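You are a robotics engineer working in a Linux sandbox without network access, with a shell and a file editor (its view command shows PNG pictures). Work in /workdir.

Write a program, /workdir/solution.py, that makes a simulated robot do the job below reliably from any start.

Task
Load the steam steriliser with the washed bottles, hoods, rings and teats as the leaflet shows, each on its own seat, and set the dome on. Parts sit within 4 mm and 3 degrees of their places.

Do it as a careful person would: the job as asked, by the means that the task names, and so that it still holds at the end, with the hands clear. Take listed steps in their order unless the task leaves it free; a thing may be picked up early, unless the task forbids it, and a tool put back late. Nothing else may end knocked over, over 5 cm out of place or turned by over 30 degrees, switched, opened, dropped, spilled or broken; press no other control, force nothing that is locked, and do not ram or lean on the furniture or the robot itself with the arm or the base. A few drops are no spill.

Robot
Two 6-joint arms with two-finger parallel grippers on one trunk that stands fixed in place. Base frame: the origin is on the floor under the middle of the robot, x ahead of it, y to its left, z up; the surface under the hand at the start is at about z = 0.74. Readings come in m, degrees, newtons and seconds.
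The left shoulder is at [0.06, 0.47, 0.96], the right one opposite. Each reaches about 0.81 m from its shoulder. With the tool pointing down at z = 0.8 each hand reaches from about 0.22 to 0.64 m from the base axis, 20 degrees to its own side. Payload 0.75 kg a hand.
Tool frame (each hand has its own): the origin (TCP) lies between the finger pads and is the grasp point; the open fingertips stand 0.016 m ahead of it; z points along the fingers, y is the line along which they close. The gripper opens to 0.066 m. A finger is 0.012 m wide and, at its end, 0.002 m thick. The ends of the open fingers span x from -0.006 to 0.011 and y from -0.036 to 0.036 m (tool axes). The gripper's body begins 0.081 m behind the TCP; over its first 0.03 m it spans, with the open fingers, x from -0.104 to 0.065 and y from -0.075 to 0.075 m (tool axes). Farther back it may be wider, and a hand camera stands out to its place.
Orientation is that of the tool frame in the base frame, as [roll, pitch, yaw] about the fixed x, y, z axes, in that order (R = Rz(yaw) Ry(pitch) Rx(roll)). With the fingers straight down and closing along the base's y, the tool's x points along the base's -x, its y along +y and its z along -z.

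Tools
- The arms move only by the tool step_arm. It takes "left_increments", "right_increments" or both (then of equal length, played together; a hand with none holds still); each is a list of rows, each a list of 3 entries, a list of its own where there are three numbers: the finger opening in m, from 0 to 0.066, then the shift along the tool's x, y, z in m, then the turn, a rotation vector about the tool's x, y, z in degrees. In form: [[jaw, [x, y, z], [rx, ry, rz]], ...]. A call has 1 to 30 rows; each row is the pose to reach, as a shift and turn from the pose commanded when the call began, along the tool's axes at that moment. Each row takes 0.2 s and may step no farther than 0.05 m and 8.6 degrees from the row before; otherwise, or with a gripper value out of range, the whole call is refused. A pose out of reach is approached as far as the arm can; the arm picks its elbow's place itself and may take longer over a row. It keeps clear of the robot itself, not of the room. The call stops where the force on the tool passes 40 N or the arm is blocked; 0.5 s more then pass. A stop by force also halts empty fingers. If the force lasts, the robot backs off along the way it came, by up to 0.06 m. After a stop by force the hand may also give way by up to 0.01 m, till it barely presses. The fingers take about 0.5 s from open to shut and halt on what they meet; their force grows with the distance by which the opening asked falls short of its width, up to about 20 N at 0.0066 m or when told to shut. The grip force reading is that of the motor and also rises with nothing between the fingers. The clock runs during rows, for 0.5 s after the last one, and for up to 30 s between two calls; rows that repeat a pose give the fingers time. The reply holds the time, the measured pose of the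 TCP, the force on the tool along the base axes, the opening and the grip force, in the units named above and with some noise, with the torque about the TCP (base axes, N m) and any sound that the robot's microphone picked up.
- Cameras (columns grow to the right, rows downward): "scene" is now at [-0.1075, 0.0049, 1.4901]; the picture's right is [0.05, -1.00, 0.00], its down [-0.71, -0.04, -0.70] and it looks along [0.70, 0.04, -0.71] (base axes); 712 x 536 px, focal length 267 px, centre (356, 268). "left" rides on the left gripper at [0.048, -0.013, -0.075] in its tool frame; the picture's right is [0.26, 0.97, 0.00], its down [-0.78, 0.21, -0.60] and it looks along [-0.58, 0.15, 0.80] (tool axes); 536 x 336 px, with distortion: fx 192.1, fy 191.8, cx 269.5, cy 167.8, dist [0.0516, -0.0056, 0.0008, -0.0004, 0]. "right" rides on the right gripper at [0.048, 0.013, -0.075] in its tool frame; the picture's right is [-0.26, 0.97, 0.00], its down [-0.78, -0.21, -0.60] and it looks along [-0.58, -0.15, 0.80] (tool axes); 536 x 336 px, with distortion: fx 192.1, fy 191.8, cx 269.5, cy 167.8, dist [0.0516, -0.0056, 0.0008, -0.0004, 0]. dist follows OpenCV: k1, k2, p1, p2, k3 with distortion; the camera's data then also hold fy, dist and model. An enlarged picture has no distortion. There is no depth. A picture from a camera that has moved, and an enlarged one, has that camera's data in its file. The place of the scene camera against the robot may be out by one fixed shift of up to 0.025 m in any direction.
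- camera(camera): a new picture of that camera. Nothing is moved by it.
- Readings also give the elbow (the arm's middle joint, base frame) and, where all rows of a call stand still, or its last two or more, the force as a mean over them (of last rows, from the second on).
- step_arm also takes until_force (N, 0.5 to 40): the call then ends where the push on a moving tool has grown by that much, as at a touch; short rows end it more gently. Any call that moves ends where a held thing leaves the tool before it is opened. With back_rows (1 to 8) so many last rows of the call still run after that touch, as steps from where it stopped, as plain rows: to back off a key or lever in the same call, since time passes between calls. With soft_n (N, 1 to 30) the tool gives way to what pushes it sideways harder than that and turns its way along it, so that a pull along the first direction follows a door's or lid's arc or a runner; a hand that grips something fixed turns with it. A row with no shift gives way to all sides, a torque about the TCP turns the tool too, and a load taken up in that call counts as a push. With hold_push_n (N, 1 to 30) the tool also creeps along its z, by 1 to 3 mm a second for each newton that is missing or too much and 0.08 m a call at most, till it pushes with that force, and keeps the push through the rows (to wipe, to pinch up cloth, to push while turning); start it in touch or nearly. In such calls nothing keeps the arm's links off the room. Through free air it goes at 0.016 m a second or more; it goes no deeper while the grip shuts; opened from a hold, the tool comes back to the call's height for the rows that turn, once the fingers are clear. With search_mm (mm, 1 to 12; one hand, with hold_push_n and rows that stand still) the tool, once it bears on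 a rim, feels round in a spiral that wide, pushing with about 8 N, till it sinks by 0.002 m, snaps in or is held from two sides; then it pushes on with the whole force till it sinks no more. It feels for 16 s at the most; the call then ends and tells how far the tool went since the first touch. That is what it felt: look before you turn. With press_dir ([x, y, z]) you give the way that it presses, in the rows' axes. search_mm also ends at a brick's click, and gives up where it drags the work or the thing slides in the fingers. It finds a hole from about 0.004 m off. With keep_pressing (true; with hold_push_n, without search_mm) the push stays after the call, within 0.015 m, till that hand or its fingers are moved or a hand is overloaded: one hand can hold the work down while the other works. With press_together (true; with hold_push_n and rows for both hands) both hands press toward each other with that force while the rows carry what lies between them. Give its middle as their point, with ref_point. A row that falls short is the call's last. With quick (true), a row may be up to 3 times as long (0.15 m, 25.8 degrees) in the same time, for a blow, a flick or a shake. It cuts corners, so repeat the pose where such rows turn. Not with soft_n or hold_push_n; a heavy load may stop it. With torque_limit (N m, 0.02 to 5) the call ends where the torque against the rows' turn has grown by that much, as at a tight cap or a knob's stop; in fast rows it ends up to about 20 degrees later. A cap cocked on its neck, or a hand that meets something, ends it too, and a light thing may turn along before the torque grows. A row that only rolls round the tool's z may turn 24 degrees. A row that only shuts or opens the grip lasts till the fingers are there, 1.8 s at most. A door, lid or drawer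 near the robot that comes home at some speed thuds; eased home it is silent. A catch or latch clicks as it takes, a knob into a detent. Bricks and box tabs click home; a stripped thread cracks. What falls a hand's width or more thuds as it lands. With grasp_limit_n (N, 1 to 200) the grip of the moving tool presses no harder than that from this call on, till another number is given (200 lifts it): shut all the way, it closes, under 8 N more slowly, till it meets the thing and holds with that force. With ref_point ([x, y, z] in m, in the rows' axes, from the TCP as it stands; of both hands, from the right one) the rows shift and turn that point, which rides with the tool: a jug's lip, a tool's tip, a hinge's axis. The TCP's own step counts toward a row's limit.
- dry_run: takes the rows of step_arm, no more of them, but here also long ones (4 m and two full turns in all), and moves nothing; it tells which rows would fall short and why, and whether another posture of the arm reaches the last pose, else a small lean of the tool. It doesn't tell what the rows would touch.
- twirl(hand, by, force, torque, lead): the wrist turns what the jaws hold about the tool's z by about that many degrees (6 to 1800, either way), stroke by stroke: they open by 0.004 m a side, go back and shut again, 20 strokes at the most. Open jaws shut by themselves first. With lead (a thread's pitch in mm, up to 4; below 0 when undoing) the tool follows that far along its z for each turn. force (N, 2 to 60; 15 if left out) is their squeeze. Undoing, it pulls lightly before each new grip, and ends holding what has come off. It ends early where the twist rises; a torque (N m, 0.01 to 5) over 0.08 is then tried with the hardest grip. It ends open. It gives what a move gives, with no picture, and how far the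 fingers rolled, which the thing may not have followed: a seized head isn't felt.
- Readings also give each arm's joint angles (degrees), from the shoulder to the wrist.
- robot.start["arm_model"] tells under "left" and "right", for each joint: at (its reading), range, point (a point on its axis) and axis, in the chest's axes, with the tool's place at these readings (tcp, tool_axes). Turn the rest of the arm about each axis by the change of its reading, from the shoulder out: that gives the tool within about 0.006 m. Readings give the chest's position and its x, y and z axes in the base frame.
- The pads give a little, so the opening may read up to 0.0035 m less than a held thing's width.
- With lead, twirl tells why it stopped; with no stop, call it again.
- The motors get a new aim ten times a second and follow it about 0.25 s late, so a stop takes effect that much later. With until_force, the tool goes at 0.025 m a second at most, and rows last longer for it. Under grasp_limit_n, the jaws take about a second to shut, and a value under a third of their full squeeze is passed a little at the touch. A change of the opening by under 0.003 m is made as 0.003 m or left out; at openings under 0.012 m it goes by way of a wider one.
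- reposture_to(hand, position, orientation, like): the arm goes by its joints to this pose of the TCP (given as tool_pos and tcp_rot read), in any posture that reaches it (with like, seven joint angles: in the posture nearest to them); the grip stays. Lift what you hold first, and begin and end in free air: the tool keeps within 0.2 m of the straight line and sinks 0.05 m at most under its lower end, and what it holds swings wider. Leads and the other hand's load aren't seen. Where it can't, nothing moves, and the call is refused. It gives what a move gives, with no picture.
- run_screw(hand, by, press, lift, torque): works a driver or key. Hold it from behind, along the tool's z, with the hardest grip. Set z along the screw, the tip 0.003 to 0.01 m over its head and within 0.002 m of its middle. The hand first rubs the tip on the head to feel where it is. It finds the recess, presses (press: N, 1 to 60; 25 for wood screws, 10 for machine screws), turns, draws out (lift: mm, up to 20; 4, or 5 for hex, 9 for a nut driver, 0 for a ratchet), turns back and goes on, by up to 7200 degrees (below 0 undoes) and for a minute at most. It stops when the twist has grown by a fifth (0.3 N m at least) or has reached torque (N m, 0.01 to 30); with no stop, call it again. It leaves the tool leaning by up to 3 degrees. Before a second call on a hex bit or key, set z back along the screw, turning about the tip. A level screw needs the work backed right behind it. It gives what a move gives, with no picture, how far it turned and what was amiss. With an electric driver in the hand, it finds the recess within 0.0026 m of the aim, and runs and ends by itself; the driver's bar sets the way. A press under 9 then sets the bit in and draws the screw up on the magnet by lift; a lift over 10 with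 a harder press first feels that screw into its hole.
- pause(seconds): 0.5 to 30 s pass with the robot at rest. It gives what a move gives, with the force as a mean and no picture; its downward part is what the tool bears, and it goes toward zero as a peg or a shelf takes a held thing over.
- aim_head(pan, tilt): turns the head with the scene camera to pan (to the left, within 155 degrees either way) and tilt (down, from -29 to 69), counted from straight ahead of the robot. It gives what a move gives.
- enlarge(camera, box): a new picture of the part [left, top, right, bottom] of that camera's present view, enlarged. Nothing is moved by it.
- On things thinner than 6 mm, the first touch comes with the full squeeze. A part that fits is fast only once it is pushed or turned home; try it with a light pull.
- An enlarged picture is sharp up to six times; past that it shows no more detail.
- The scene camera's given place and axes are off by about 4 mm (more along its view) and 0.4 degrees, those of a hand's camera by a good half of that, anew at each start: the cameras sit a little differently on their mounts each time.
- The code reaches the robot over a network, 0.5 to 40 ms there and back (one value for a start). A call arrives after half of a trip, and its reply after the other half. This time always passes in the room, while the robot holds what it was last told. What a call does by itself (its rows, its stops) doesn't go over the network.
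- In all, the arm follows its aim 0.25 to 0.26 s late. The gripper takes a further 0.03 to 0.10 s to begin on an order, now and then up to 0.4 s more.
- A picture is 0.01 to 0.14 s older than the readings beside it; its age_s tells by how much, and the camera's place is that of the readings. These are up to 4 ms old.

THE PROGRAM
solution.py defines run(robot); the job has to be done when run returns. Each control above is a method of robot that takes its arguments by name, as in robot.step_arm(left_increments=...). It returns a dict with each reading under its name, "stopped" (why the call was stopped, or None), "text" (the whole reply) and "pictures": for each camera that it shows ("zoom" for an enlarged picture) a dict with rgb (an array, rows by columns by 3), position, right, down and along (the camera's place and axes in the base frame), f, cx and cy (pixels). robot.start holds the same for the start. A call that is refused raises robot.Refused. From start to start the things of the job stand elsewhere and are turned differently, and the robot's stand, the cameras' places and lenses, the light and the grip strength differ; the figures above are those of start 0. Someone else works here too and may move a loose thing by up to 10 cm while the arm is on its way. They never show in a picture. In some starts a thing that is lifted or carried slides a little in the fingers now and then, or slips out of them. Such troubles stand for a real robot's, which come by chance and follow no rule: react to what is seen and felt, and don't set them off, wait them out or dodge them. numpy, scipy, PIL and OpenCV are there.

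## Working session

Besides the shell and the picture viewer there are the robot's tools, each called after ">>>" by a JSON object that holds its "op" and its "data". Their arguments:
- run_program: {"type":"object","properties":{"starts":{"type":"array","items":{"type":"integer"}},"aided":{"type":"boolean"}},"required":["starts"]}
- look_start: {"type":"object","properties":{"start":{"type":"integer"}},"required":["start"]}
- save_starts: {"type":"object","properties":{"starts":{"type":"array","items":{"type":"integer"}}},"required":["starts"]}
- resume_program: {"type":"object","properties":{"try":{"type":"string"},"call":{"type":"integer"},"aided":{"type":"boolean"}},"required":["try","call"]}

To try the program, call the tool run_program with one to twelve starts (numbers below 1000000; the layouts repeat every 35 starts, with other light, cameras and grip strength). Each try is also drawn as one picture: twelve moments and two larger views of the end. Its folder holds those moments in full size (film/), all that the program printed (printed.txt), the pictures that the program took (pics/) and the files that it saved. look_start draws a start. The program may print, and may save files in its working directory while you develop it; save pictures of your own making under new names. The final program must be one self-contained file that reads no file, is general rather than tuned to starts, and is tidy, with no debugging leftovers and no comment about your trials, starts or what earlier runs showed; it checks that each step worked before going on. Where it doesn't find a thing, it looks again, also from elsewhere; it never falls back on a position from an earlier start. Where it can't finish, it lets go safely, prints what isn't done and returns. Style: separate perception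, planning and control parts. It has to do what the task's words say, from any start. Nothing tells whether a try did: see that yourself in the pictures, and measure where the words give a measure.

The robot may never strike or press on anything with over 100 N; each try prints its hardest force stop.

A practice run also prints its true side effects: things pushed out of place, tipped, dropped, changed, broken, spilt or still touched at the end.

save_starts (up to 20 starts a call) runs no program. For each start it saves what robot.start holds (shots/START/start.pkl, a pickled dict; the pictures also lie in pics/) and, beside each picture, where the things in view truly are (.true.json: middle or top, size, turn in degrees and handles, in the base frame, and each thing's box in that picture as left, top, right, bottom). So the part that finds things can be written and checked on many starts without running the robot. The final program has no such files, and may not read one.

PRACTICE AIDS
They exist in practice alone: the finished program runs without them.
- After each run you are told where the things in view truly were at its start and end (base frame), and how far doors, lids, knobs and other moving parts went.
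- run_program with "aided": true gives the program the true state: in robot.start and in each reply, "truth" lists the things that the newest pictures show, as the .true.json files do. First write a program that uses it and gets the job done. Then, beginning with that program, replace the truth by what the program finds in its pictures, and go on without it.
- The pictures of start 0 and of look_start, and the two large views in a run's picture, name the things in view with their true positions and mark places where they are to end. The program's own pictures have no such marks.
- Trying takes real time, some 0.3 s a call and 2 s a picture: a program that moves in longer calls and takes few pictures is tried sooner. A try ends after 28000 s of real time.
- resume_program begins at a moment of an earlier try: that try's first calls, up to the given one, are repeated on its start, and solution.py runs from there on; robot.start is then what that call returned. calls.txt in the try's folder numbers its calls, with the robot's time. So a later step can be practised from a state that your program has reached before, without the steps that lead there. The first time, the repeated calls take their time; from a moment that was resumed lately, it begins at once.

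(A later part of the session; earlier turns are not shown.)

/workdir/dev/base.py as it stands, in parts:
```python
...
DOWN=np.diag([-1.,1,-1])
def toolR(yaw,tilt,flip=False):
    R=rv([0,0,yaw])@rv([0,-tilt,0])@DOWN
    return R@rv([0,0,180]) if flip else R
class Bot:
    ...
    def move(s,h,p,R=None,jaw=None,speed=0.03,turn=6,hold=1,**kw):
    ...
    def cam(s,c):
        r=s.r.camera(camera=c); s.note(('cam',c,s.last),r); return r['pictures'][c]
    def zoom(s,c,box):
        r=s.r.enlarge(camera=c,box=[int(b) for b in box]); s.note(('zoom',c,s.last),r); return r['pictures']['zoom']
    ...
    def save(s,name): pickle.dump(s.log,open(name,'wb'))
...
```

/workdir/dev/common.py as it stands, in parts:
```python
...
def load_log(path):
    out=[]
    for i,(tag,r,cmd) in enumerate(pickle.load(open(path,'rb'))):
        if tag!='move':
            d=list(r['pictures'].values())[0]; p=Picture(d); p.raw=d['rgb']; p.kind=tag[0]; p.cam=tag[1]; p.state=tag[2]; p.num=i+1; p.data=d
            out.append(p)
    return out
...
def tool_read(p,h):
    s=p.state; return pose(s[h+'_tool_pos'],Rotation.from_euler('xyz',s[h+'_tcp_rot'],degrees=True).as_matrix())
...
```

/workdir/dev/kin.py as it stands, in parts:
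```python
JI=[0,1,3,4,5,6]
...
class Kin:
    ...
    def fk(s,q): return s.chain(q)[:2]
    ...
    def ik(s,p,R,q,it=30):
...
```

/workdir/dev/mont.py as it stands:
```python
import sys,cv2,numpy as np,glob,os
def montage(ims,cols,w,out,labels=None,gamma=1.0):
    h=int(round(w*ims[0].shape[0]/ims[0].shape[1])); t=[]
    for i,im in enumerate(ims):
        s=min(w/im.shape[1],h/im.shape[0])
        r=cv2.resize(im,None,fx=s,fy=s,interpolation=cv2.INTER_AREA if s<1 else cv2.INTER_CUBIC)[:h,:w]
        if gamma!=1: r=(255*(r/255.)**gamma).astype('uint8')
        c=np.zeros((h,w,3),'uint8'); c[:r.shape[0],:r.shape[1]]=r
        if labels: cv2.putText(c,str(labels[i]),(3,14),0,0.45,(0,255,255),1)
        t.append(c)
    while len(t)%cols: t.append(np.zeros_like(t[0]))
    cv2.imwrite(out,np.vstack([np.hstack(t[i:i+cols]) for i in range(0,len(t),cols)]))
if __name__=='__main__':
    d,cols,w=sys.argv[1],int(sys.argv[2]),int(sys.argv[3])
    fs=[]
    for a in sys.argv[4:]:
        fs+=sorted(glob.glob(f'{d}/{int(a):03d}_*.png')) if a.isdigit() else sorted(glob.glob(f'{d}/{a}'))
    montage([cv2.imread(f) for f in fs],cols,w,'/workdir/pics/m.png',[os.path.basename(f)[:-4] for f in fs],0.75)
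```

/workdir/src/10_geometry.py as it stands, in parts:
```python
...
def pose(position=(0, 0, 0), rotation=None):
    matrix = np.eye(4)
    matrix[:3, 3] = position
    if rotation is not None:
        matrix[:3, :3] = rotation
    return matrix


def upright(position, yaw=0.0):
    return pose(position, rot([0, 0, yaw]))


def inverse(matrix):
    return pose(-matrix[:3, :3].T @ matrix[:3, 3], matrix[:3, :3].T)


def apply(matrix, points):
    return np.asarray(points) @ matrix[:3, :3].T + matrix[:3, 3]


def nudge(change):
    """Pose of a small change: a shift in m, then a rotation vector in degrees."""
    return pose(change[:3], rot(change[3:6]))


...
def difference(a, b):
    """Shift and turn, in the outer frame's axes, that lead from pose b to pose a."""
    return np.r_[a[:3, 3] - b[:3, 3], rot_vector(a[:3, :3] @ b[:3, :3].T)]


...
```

View /workdir/pics/m1.png

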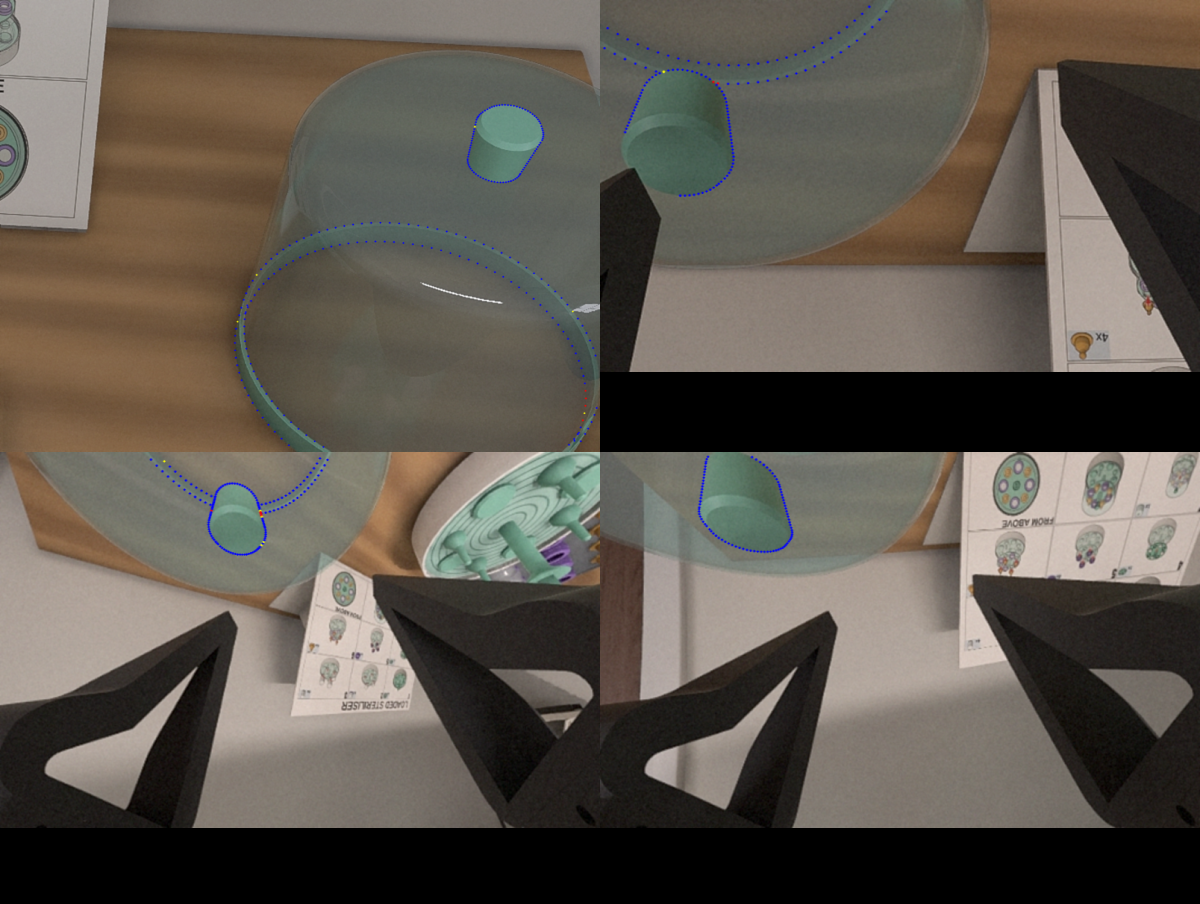

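```bash
cd /workdir; cat > dev/k1.py <<'EOF'
exec(open('dev/common.py').read())
from scipy.optimize import least_squares
P={p.num:p for p in load_log('runs/005_start15/log.pkl')}
G,v1=pickle.load(open('/tmp/v1.pkl','rb')); v2=pickle.load(open('/tmp/v2.pkl','rb'))
obs=[]
for n,pl in v1[1:]:
    T=upright([.426,.1,.74-0.0047])@inverse(pl); obs.append((P[n],T))
obs+=[(P[n],T) for n,T in v2 if P[n].cam=='left' and P[n].kind=='cam']
def chain(q,s=-1):
    T=pose([0.06,-s*0.47,0.96]); fr=[]
    for off,ax,a in [([0,0,0],[0,0,s],q[0]),([0,0,0],[0,1,0],q[1]),([.0595,0,.3],[0,1,0],q[2]),([0,0,.2],[0,0,s],q[3]),([0,0,.1],[0,1,0],q[4]),([0,0,.1047],[0,0,s],q[5])]:
        T=T@pose(off,rot(np.array(ax)*a)); fr.append((T[:3,3].copy(),T[:3,:3]@ax,T))
    return T@pose([0,0,.095]),fr
def grav(q):
    T,fr=chain(q)
    m=[(1,apply(fr[1][2],[0.02,0,.2]),.8),(2,apply(fr[2][2],[0,0,.1]),.33),(3,apply(fr[3][2],[0,0,.06]),.41),(4,apply(fr[4][2],[0,0,.04]),.12),(5,apply(T,[-.015,0,-.11]),.55)]
    return np.array([sum(np.cross(c-fr[j][0],[0,0,-9.81*w])@fr[j][1] for k,c,w in m if k>=j) for j in range(6)])
D=[]
for p,T in obs:
    q=np.array(p.state['left_joint angles'])[[0,1,3,4,5,6]]
    CT=inverse(tool_read(p,'left'))@p.read_pose
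    D.append((q,p.read_pose,T,CT))
CT=D[0][3]; print(CT); print([np.round(difference(d[3],CT)*[1e3,1e3,1e3,1,1,1],2) for d in D[:4]])
qs=[]
for q,rp,T,_ in D:
    f=lambda x,TT:difference(chain(x)[0]@CT,TT)*[1e3,1e3,1e3,3,3,3]
    qr=least_squares(f,q,args=(rp,)).x; qt=least_squares(f,q,args=(T,)).x; qs.append(qr)
    print(np.round(qr,1),np.round(qt-qr,2),np.round(grav(qr),2))
def model(x,q):
    return nudge(x[18:24])@chain(q+x[:6]+x[6:12]*grav(q))[0]@nudge(x[12:18])@CT
for name,sp in [('off',[2]*6+[1e-4]*6+[1e-6]*12),('off+mount',[2]*6+[1e-4]*6+[.003]*3+[2]*3+[1e-6]*6),('off+mount+flex',[2]*6+[1]*6+[.003]*3+[2]*3+[1e-6]*6),('all',[2]*6+[1]*6+[.003]*3+[2]*3+[.003]*3+[.3]*3)]:
    sp=np.array(sp)
    res=lambda y:np.r_[np.concatenate([difference(d[2],model(y*sp,q))*[2e3,2e3,2e3,7,7,7] for d,q in zip(D,qs)]),y]
    r=least_squares(res,np.zeros(24)); e=r.fun[:-24].reshape(-1,6)/[2,2,2,7,7,7]
    print(name,np.round(e.std(0),2)); print(np.round((r.x*sp).reshape(4,6),4))
print(np.round(e,2))
EOF
python3 dev/k1.py
```

```text
[[ 0.2558 -0.7768 -0.5754  0.048 ]
 [ 0.9667  0.2049  0.1531 -0.0125]
 [-0.001  -0.5955  0.8034 -0.0754]
 [ 0.      0.      0.      1.    ]]
[array([0., 0., 0., 0., 0., 0.]), array([ 0.31, -0.14,  0.18,  0.07, -0.05,  0.01]), array([-0.03, -0.48,  0.01,  0.13, -0.08, -0.03]), array([-0.28,  0.31, -0.16, -0.02, -0.08, -0.03])]
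[45.3 35.4 53.2 -0.1 92.6 -4.7] [ 0.34 -1.65  1.36  0.6  -1.85 -1.61] [ 0.    7.52  3.41 -0.01  0.07 -0.  ]
[ 44.   33.4  58.7  -0.2  90.2 -46. ] [ 0.29 -1.39  0.89  0.53 -1.43 -1.64] [ 0.    7.34  3.37 -0.06  0.04  0.  ]
[ 39.5  33.   59.    9.8  88.3 -80.5] [ 0.16 -1.38  0.92  0.35 -1.41 -1.76] [ 0.    7.29  3.35 -0.17  0.01  0.  ]
[46.5 31.  60.8 -0.1 89.1 36.5] [ 0.5  -1.79  1.46  0.5  -1.96 -1.42] [ 0.    7.18  3.4   0.05  0.06 -0.  ]
[47.2 32.8 57.6 -0.2 90.4 67.3] [ 0.6  -1.73  1.42  0.4  -2.08 -1.29] [ 0.    7.29  3.36  0.08  0.02 -0.  ]
[44.  11.9 93.6  2.3 56.4 -7. ] [ 0.39 -2.07  1.5   0.52 -1.56 -1.76] [ 0.    5.6   3.46 -0.02  0.24  0.  ]
[ 42.9   5.6 113.2   4.5  38.2 -10.1] [ 0.43 -2.38  1.97  0.64 -1.7  -1.92] [ 0.    4.74  3.21 -0.03  0.28 -0.  ]
[ 30.7  11.7 104.3  24.1  50.8 -62.4] [-0.31 -1.97  1.82  0.55 -1.49 -2.51] [ 0.    5.31  3.19 -0.2   0.13  0.  ]
[ 56.8   8.4 109.  -20.8  45.   49.1] [ 1.3  -2.18  1.7   0.23 -1.63 -0.85] [ 0.    5.    3.2   0.16  0.19 -0.  ]
[ 56.8   6.8 127.5 -60.1  19.7  79.6] [ 1.66 -2.13  2.23 -1.22 -1.54  0.87] [ 0.    4.39  2.74  0.13  0.06 -0.  ]
[ 56.7  -4.3 119.4 -31.   34.1  47.1] [ 1.45 -2.61  1.53  0.28 -0.86 -1.04] [ 0.    3.92  3.37  0.16  0.26 -0.  ]
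[44.5 19.3 81.   3.6 51.  -7. ] [ 0.26 -1.88  1.48  0.73 -1.81 -2.02] [ 0.    6.43  3.61 -0.03  0.33  0.  ]
[45.  27.7 53.4  0.7 90.1 -5. ] [ 0.29 -1.64  0.81  0.56 -1.36 -1.6 ] [ 0.    6.99  3.46 -0.01  0.16 -0.  ]
[ 12.7   3.7 124.   -0.   53.   12.5] [ 0.05 -1.24  0.85  0.45 -1.59 -2.15] [ 0.    4.07  2.72  0.01  0.07 -0.  ]
[ 9.5 20.9 95.1  0.  64.9  9.3] [-0.12 -0.78  0.69  0.48 -1.47 -2.31] [ 0.    6.03  3.07  0.01  0.07 -0.  ]
[ 13.    6.3 126.3 -13.2  25.2  23.7] [ 0.1  -1.44  1.09  0.99 -1.55 -2.7 ] [ 0.    4.34  2.74  0.05  0.26 -0.  ]
[ -27.1   45.2   74.2   38.1   78.5 -121. ] [-0.27 -1.03  1.29 -0.62 -1.74 -2.18] [ 0.    7.53  2.78 -0.33 -0.22  0.  ]
[ -31.7   36.4   95.8   38.5   71.6 -131.7] [-0.5  -0.68  0.66 -0.67 -1.36 -2.08] [ 0.    6.49  2.31 -0.28 -0.28  0.  ]
[ -37.5   29.3  112.1   38.2   66.7 -141.5] [-0.65 -0.63  0.35 -1.04 -1.17 -1.87] [ 0.    5.54  1.89 -0.22 -0.33  0.  ]
[ -44.3   23.4  123.5   35.9   64.6 -148.9] [-0.99 -0.98  0.38 -1.33 -1.27 -1.93] [ 0.    4.76  1.59 -0.18 -0.35  0.  ]
off [2.78 3.32 2.41 0.13 0.16 0.16]
[[ 0.3134 -1.6934  1.494   0.1449 -2.0835 -1.5956]
 [ 0.      0.      0.      0.      0.     -0.    ]
 [ 0.     -0.     -0.      0.      0.      0.    ]
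 [-0.      0.      0.     -0.     -0.      0.    ]]
off+mount [1.8  1.45 1.98 0.16 0.18 0.18]
[[ 0.3405 -0.744   0.9987  0.0869 -2.3411 -0.8153]
 [ 0.      0.     -0.      0.      0.     -0.    ]
 [ 0.0027 -0.0017 -0.0065  0.3426 -0.0128  0.8156]
 [-0.      0.     -0.     -0.     -0.      0.    ]]
off+mount+flex [1.87 1.48 1.73 0.13 0.2  0.09]
[[ 0.3586 -0.9824  1.5761  0.2077 -2.2513 -0.8381]
 [-0.      0.0377 -0.1989  1.8801  1.0139  0.0135]
 [ 0.0021 -0.0013 -0.0063  0.2563 -0.2321  0.8372]
 [-0.      0.     -0.     -0.     -0.      0.    ]]
all [1.31 0.87 1.09 0.11 0.2  0.06]
[[ 0.9976 -0.4548  0.5658 -0.0149 -2.044  -0.7511]
 [-0.     -0.0194 -0.0753  0.7774 -0.0869 -0.0487]
 [-0.     -0.0003 -0.0072  0.0009  0.0386  0.7511]
 [-0.0062 -0.0017  0.0001 -0.239   0.3762  0.4676]]
[[ 0.53  0.26 -0.01 -0.08  0.18  0.06]
 [ 1.13  0.19  0.13  0.06  0.32  0.11]
 [ 1.18 -0.18  0.13  0.09  0.27  0.01]
 [-0.73 -0.13  0.18 -0.07 -0.03  0.13]
 [-0.84 -1.02 -0.12 -0.03 -0.18  0.15]
 [-0.32  0.35  0.75  0.02  0.05  0.03]
 [-1.29  1.04 -0.2   0.    0.01  0.02]
 [ 0.09  2.1  -0.54 -0.05  0.1   0.03]
 [-2.24 -0.37 -0.41  0.07 -0.19  0.01]
 [-1.98 -0.61 -1.84  0.07 -0.37  0.11]
 [-1.91 -0.15  1.84  0.17 -0.25  0.07]
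 [ 1.95 -0.81  0.77 -0.06  0.04 -0.06]
 [ 0.56 -0.09  2.24 -0.07  0.1   0.03]
 [ 0.9  -0.02 -1.49 -0.04 -0.1   0.1 ]
 [ 1.59  1.68 -2.26 -0.05  0.37  0.05]
 [ 2.62  0.65 -0.7   0.21  0.05  0.09]
 [-0.94 -1.62 -0.01  0.14 -0.04 -0.05]
 [-0.17 -0.97 -0.23 -0.06 -0.12 -0.02]
 [ 0.31 -0.58  0.24  0.03 -0.12 -0.09]
 [-0.61  0.23  1.53  0.37 -0.36 -0.02]]
```

```bash
cd /workdir; python3 - <<'EOF'
s=open('dev/k1.py').read()
s=s[:s.index("qs=[]")]
s+='''
CT=pose(np.mean([d[3][:3,3] for d in D],0),Rotation.from_matrix([d[3][:3,:3] for d in D]).mean().as_matrix())
qs=[]
for q,rp,T,_ in D:
    f=lambda x,TT:difference(chain(x)[0]@CT,TT)*[1e3,1e3,1e3,3,3,3]
    qr=least_squares(f,q,args=(rp,)).x; qs.append(qr)
    a,b=T@inverse(CT),rp@inverse(CT); d=difference(a,b)
    print(np.round(b[:3,3],3),np.round(d*[1e3,1e3,1e3,1,1,1],2),np.round(b[:3,:3].T@d[3:],2))
def chain2(q,E,s=-1):
    T=pose([0.06,-s*0.47,0.96])
    for i,(off,ax,a) in enumerate([([0,0,0],[0,0,s],q[0]),([0,0,0],[0,1,0],q[1]),([.0595,0,.3],[0,1,0],q[2]),([0,0,.2],[0,0,s],q[3]),([0,0,.1],[0,1,0],q[4]),([0,0,.1047],[0,0,s],q[5])]):
        T=T@pose(off)@nudge(E[i])@pose(rotation=rot(np.array(ax)*a))
    return T@pose([0,0,.095])@nudge(E[6])
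def model(x,q):
    return chain2(q+x[:6]+x[6:12]*grav(q)+x[12:18]*(q-qs[0])/57,x[18:].reshape(7,6))@CT
z=1e-7
mount=[.003]*3+[.3]*3; none=[z]*6; base=[.006]*3+[z]*3
for name,sp in [('off+mount+baseshift',[2]*6+none+none+base+none*5+mount),
  ('+flex',[2]*6+[1]*6+none+base+none*5+mount),
  ('+scale',[2]*6+none+[1]*6+base+none*5+mount),
  ('+links',[2]*6+none+none+base*6+mount),
  ('+all',[2]*6+[1]*6+[1]*6+([.004]*3+[.5]*3)*6+mount)]:
    sp=np.array(sp)
    res=lambda y:np.r_[np.concatenate([difference(d[2],model(y*sp,q))*[2e3,2e3,2e3,7,7,7] for d,q in zip(D,qs)]),y]
    r=least_squares(res,np.zeros(60)); e=r.fun[:-60].reshape(-1,6)/[2,2,2,7,7,7]
    print(name,np.round(e.std(0),2),r.cost); 
    for row in (r.x*sp).reshape(-1,6):
        if abs(row).max()>1e-4: print('   ',np.round(row,4))
'''
open('dev/k2.py','w').write(s)
EOF
python3 dev/k2.py | tail -n +6
```

```text
[0.425 0.102 0.977] [-2.75 -4.51  7.87 -1.95 -1.08 -1.96] [ 0.38 -2.19  1.97]
[0.425 0.119 0.967] [-2.   -4.23  7.63 -1.76 -1.   -1.92] [-1.06 -1.71  1.93]
[0.434 0.118 0.972] [-0.79 -2.76  7.74 -1.62 -1.45 -1.65] [-1.76 -0.63  1.99]
[0.405 0.106 0.977] [-3.87 -4.81  8.07 -2.02 -1.21 -1.9 ] [ 1.75 -1.56  1.91]
[0.406 0.096 0.978] [-3.91 -5.75  8.   -2.03 -1.32 -1.89] [ 2.35 -0.58  1.89]
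[0.394 0.138 0.971] [-4.9  -1.52  9.53 -1.46 -1.64 -1.84] [ 0.27 -2.17  1.85]
[0.368 0.17  0.925] [-6.13  0.05  8.38 -1.3  -1.81 -1.75] [ 0.18 -2.16  1.82]
[0.407 0.191 0.928] [-1.71  3.8   6.34 -0.77 -2.21 -1.17] [-1.38 -1.14  1.92]
[0.339 0.135 0.928] [-11.01  -4.54   7.91  -1.61  -0.82  -2.47] [ 2.13 -1.34  1.74]
[0.339 0.151 0.886] [-16.55  -3.38   4.21  -1.06  -0.02  -2.8 ] [ 2.46 -0.59  1.6 ]
[0.337 0.152 0.979] [-12.88  -2.48   9.68  -1.22  -0.95  -2.54] [ 2.   -1.48  1.62]
[0.443 0.08  0.995] [-4.15 -1.78 10.95 -1.41 -1.86 -1.76] [ 0.4  -2.27  1.79]
[0.425 0.101 1.047] [-3.32 -3.16 11.04 -1.77 -1.36 -1.94] [ 0.39 -2.23  1.9 ]
[0.366 0.401 0.872] [ 1.34 -1.81  3.28 -0.77 -1.86 -1.93] [ 0.74 -1.87  1.93]
[0.483 0.399 0.888] [ 1.97 -0.95  2.62 -0.68 -1.48 -1.98] [ 0.65 -1.49  1.98]
[0.445 0.401 0.866] [-1.03 -2.98  5.83 -0.25 -1.6  -2.14] [ 1.07 -1.62  1.85]
[0.538 0.579 0.828] [-1.17  4.72  0.37  1.68 -1.86 -0.8 ] [-1.13  1.36  1.94]
[0.458 0.577 0.812] [-1.67  6.21 -0.41  1.66 -1.67 -0.93] [-0.9   1.39  1.92]
[0.385 0.576 0.806] [-2.56  7.26 -0.55  1.88 -1.4  -1.15] [-0.58  1.64  1.95]
[0.321 0.577 0.809] [-4.11  8.69  0.11  2.3  -1.43 -1.2 ] [-0.61  2.04  2.05]
off+mount+baseshift [1.51 0.97 1.77 0.15 0.16 0.1 ] 290.26993879914306
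    [ 0.3556 -0.5104  0.3876  0.0798 -2.039  -1.5411]
    [-0.0039  0.0018 -0.0028 -0.      0.      0.    ]
    [ 0.0004 -0.0007 -0.0072  0.3639  0.0657  0.0347]
+flex [1.41 1.01 1.32 0.15 0.19 0.07] 229.8767134989216
    [ 0.5001 -0.6651  1.5043  0.2153 -1.9578 -1.4966]
    [-0.      0.0295 -0.4108  0.7416  0.175  -0.0382]
    [-0.0032  0.0033 -0.0034  0.      0.     -0.    ]
    [ 0.0004 -0.0007 -0.0072  0.217   0.1248  0.0337]
+scale [1.47 0.93 1.09 0.16 0.21 0.06] 208.96345801774103
    [ 0.3572 -0.0563 -0.5697  0.2311 -1.6049 -1.5938]
    [-0.12    0.7947  0.7667 -0.2726  0.5572 -0.0346]
    [-0.0046  0.0037 -0.0016  0.      0.      0.    ]
    [ 0.0003 -0.001  -0.0055  0.203   0.1676  0.0359]
+links [1.01 0.8  1.01 0.16 0.16 0.05] 137.87927363193523
    [ 0.5887 -0.11   -0.2657  0.1295 -1.8009 -1.3319]
    [-0.0024  0.0062  0.0031 -0.     -0.      0.    ]
    [-0.005  -0.0012  0.0031 -0.      0.      0.    ]
    [ 0.0002 -0.0012 -0.0003  0.      0.     -0.    ]
    [ 0.0084 -0.0012  0.0026 -0.      0.     -0.    ]
    [-0.0043  0.001   0.0026  0.     -0.     -0.    ]
    [ 0.0002  0.001  -0.003   0.     -0.     -0.    ]
    [ 0.0002 -0.0007 -0.0008  0.2854  0.1102  0.03  ]
+all [0.97 0.65 0.62 0.11 0.13 0.05] 93.66503715620654
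    [ 0.2501 -2.1499 -0.4975 -0.1525 -1.9128 -1.3547]
    [ 0.      0.196   0.3112  0.287  -1.1999  0.0023]
    [ 0.1914  0.1931  0.4032  0.1852 -0.6284  0.0527]
    [-0.0023  0.0054  0.0032 -0.0318  0.6081 -0.0156]
    [-0.0026 -0.0017  0.0031 -0.2236 -0.1343 -0.0155]
    [-0.002  -0.0017 -0.0039  0.2343 -0.0312 -0.1763]
    [ 0.0032 -0.0017  0.0027  0.0344 -0.2076  0.0096]
    [-0.0037  0.0004  0.0027 -0.0616 -0.1195  0.0096]
    [-0.0018  0.0004 -0.0012  0.0137 -0.0674  0.0847]
    [ 0.0004 -0.0007 -0.0007  0.1282  0.1009  0.0305]
```

```bash
cd /workdir; cat > dev/e3.py <<'EOF'
def run(robot):
    b=Bot(robot); b.scene=robot.start['pictures']['scene']
    out=[]
    for h in ('left','right'):
        k=Kin(robot.start,h)
        o='right' if h=='left' else 'left'
        b.move(o,[0.25,0.55 if o=='left' else -0.45,1.1],DOWN)
        P=np.array([0.40,0.12 if h=='left' else -0.1,1.03]); R=toolR(-30 if h=='left' else 40,35)
        b.move(h,P,R,hold=2)
        for j in (0.066,0.045,0.025,0.0):
            b.move(h,P,R,jaw=j,hold=4); b.cam(h)
            if j in(0.066,0.025): b.zoom(h,[150,70,390,220])
        b.move(h,P,R,jaw=0.066,hold=4)
        q0,_=k.ik(P,R,np.array(b.last[h+'_joint angles'])[JI])
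        def rec(tag,q):
            qm,_=k.ik(*b.pose(h),q0); out.append((h,tag,b.last['clock'],q.copy(),qm,np.array(b.last[h+'_joint angles'])[JI]))
        for j in range(6):
            for d in ([0.5,1,2,3,2.5,2,1.5,1,0.5,0,-1,-0.5,0,0.5,1,0] if h=='left' else [3,2,1,0,1,2,0]):
                q=q0.copy(); q[j]+=d
                b.move(h,*k.fk(q),hold=0); rec((j,d),q)
                if d in (3,-1):
                    b.last=robot.pause(seconds=1); rec((j,'p1'),q)
                    b.last=robot.pause(seconds=4); rec((j,'p4'),q)
    pickle.dump(out,open('steps.pkl','wb'))
    b.save('log.pkl')
EOF
cat dev/base.py dev/kin.py dev/e3.py > solution.py
```

```text
(no output)
```

>>> {"op": "run_program", "data": {"starts": [11]}}

```text
start 11: the program ran to its end; ended at 241 s after 200 calls; force stops 0; side effects: none; picture: runs/006_start11/film.png
truly, at the start (base frame, m): steam steriliser middle [0.476, 0.05, 0.832], turned -90.0 degrees; purple washed hood middle [0.511, 0.466, 0.767], turned -90.0 degrees; purple washed ring middle [0.437, 0.466, 0.754], turned -90.0 degrees; purple washed bottle middle [0.593, 0.392, 0.79], turned 90.0 degrees; amber teat middle [0.369, 0.466, 0.765], turned -90.0 degrees; purple washed hood middle [0.511, 0.392, 0.767], turned -90.0 degrees; purple washed ring middle [0.437, 0.392, 0.754], turned -90.0 degrees; amber teat middle [0.369, 0.392, 0.765], turned -90.0 degrees; purple washed bottle middle [0.593, 0.466, 0.79], turned 90.0 degrees; purple washed bottle middle [0.593, 0.318, 0.79], turned 90.0 degrees; purple washed hood middle [0.511, 0.318, 0.767], turned -90.0 degrees; purple washed ring middle [0.437, 0.318, 0.754], turned -90.0 degrees; upper rack middle [0.389, -0.183, 0.762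], turned -91.0 degrees; amber teat middle [0.369, 0.318, 0.765], turned -90.0 degrees; purple washed bottle middle [0.593, 0.244, 0.79], turned 90.0 degrees; purple washed hood middle [0.511, 0.244, 0.767], turned -90.0 degrees
truly, at the end (base frame, m): steam steriliser middle [0.476, 0.05, 0.832], turned -90.0 degrees; purple washed hood middle [0.511, 0.466, 0.767], turned -90.0 degrees; purple washed ring middle [0.437, 0.466, 0.754], turned -90.0 degrees; purple washed bottle middle [0.593, 0.392, 0.79], turned 90.0 degrees; amber teat middle [0.369, 0.466, 0.765], turned -90.0 degrees; purple washed hood middle [0.511, 0.392, 0.767], turned -90.0 degrees; purple washed ring middle [0.437, 0.392, 0.754], turned -90.0 degrees; amber teat middle [0.369, 0.392, 0.765], turned -90.0 degrees; purple washed bottle middle [0.593, 0.466, 0.79], turned 90.0 degrees; purple washed bottle middle [0.593, 0.318, 0.79], turned 90.0 degrees; purple washed hood middle [0.511, 0.318, 0.767], turned -90.0 degrees; purple washed ring middle [0.437, 0.318, 0.754], turned -90.0 degrees; upper rack middle [0.389, -0.183, 0.762], turned -91.0 degrees; amber teat middle [0.369, 0.318, 0.765], turned -90.0 degrees; purple washed bottle middle [0.593, 0.244, 0.79], turned 90.0 degrees; purple washed hood middle [0.511, 0.244, 0.767], turned -90.0 degrees
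```

```bash
cd /workdir; python3 -c "
import matplotlib" ; python3 -c "
import pickle,numpy as np
np.set_printoptions(precision=2,suppress=True,linewidth=170,floatmode='fixed')
o=pickle.load(open('runs/006_start11/steps.pkl','rb'))
for h in ('left','right'):
  print(h,[x[3] for x in o if x[0]==h][0])
  for j in range(6):
    rows=[x for x in o if x[0]==h and x[1][0]==j]
    print(j,' '.join('%s:%.2f'%(x[1][1],(x[4]-x[3])[j]) for x in rows))
    print('    others range',np.ptp([x[4]-x[3] for x in rows],axis=0),'last',rows[-1][4]-rows[-1][3])
"
```

```text
left [ 51.07   4.99  96.55 -16.14  46.40  28.34]
0 0.5:-0.14 1:-0.08 2:0.03 3:-0.02 p1:-0.00 p4:-0.03 2.5:-0.02 2:0.12 1.5:0.34 1:0.13 0.5:0.17 0:0.24 -1:0.12 p1:0.11 p4:0.04 -0.5:-0.35 0:-0.18 0.5:-0.06 1:-0.15 0:0.31
    others range [0.69 0.21 0.51 0.66 0.61 0.94] last [ 0.31  0.04  0.03 -0.09  0.87 -0.09]
1 0.5:-0.03 1:-0.23 2:-0.08 3:-0.03 p1:-0.00 p4:0.06 2.5:0.53 2:1.08 1.5:1.30 1:1.53 0.5:1.45 0:1.37 -1:1.61 p1:1.45 p4:1.28 -0.5:0.77 0:0.30 0.5:-0.09 1:0.05 0:1.02
    others range [0.13 1.85 0.23 0.63 0.45 0.71] last [ 0.11  1.02 -0.18 -0.01  1.03 -0.08]
2 0.5:-0.54 1:-0.62 2:-0.03 3:-0.06 p1:-0.06 p4:0.04 2.5:0.62 2:0.54 1.5:0.55 1:0.74 0.5:0.48 0:0.23 -1:0.02 p1:-0.03 p4:-0.21 -0.5:-0.53 0:-0.42 0.5:-0.35 1:-0.12 0:0.33
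    others range [0.12 0.29 1.36 0.51 0.55 0.86] last [ 0.13  0.75  0.33  0.11  0.84 -0.26]
3 0.5:0.37 1:-0.06 2:-0.13 3:0.28 p1:0.12 p4:0.22 2.5:0.60 2:0.10 1.5:0.57 1:0.67 0.5:0.35 0:0.89 -1:0.34 p1:0.29 p4:0.25 -0.5:-0.22 0:-0.04 0.5:-0.09 1:-0.01 0:0.77
    others range [0.23 0.18 0.59 1.11 0.46 0.88] last [ 0.09  0.57 -0.17  0.77  0.96 -0.79]
4 0.5:0.94 1:0.70 2:0.32 3:0.75 p1:0.78 p4:0.84 2.5:0.70 2:1.02 1.5:1.46 1:0.94 0.5:1.24 0:1.13 -1:0.82 p1:0.65 p4:0.55 -0.5:0.16 0:0.32 0.5:0.50 1:0.60 0:1.06
    others range [0.14 0.14 0.40 0.63 1.31 0.65] last [ 0.17  0.47  0.05  0.22  1.06 -0.32]
5 0.5:-0.35 1:-0.58 2:-0.15 3:-0.59 p1:-0.27 p4:-0.25 2.5:0.23 2:-0.02 1.5:-0.27 1:-0.12 0.5:-0.50 0:0.14 -1:-0.37 p1:-0.37 p4:-0.40 -0.5:-0.22 0:-0.27 0.5:-0.09 1:-0.57 0:0.05
    others range [0.17 0.12 0.21 0.38 0.53 0.82] last [ 0.07  0.46 -0.02  0.01  0.55  0.05]
right [52.57  6.80 94.18 -7.78 44.70 13.36]
0 3:-0.14 p1:-0.14 p4:-0.14 2:-0.12 1:0.08 0:-0.17 1:-0.36 2:-0.26 0:-0.15
    others range [0.44 0.24 0.15 0.26 0.42 0.35] last [-0.15  0.17 -0.65  0.54  1.22 -0.96]
1 3:0.02 p1:0.04 p4:0.11 2:1.10 1:1.27 0:1.42 1:0.41 2:-0.22 0:1.68
    others range [0.06 1.91 0.21 0.34 0.30 0.38] last [-0.09  1.68 -0.70  0.48  1.18 -0.91]
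2 3:-1.23 p1:-1.17 p4:-1.15 2:-0.50 1:-0.64 0:-0.50 1:-1.25 2:-1.17 0:-0.80
    others range [0.25 0.21 0.75 0.60 0.43 0.77] last [ 0.10  1.11 -0.80  0.09  1.52 -0.29]
3 3:0.13 p1:0.15 p4:0.34 2:0.13 1:0.63 0:0.25 1:0.08 2:0.02 0:0.37
    others range [0.09 0.18 0.11 0.60 0.47 0.49] last [ 0.06  0.92 -0.87  0.37  1.12 -0.54]
4 3:0.90 p1:0.92 p4:0.99 2:1.47 1:1.18 0:1.45 1:0.85 2:0.88 0:1.40
    others range [0.09 0.06 0.17 0.57 0.62 0.66] last [ 0.06  0.83 -0.96  0.36  1.40 -0.63]
5 3:-0.53 p1:-0.57 p4:-0.55 2:-0.11 1:-0.83 0:-0.19 1:-0.97 2:-0.70 0:-0.41
    others range [0.06 0.10 0.11 0.55 0.23 0.86] last [ 0.04  0.74 -0.94  0.36  1.27 -0.41]Traceback (most recent call last):
  File "<string>", line 2, in <module>
    import matplotlib
ModuleNotFoundError: No module named 'matplotlib'
```

```bash
cd /workdir; cat > dev/f0.py <<'EOF'
exec(open('dev/common.py').read())
L=load_log('runs/006_start11/log.pkl')
ims=[]
for p in L:
    if p.kind=='cam' and p.state[p.cam+'_opening']>0.02 and abs(p.state[p.cam+'_opening']-0.045)>.005:
        im=cv2.resize((255*(p.raw[:,:,::-1]/255.)**0.5).astype('uint8'),None,fx=1.5,fy=1.5,interpolation=cv2.INTER_CUBIC)
        ims.append(im); print(p.num,p.cam,p.state[p.cam+'_opening'])
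montage(ims,2,804,'pics/m.png')
EOF
python3 dev/f0.py
```

```text
4 left 0.066
9 left 0.025
113 right 0.066
118 right 0.025
```

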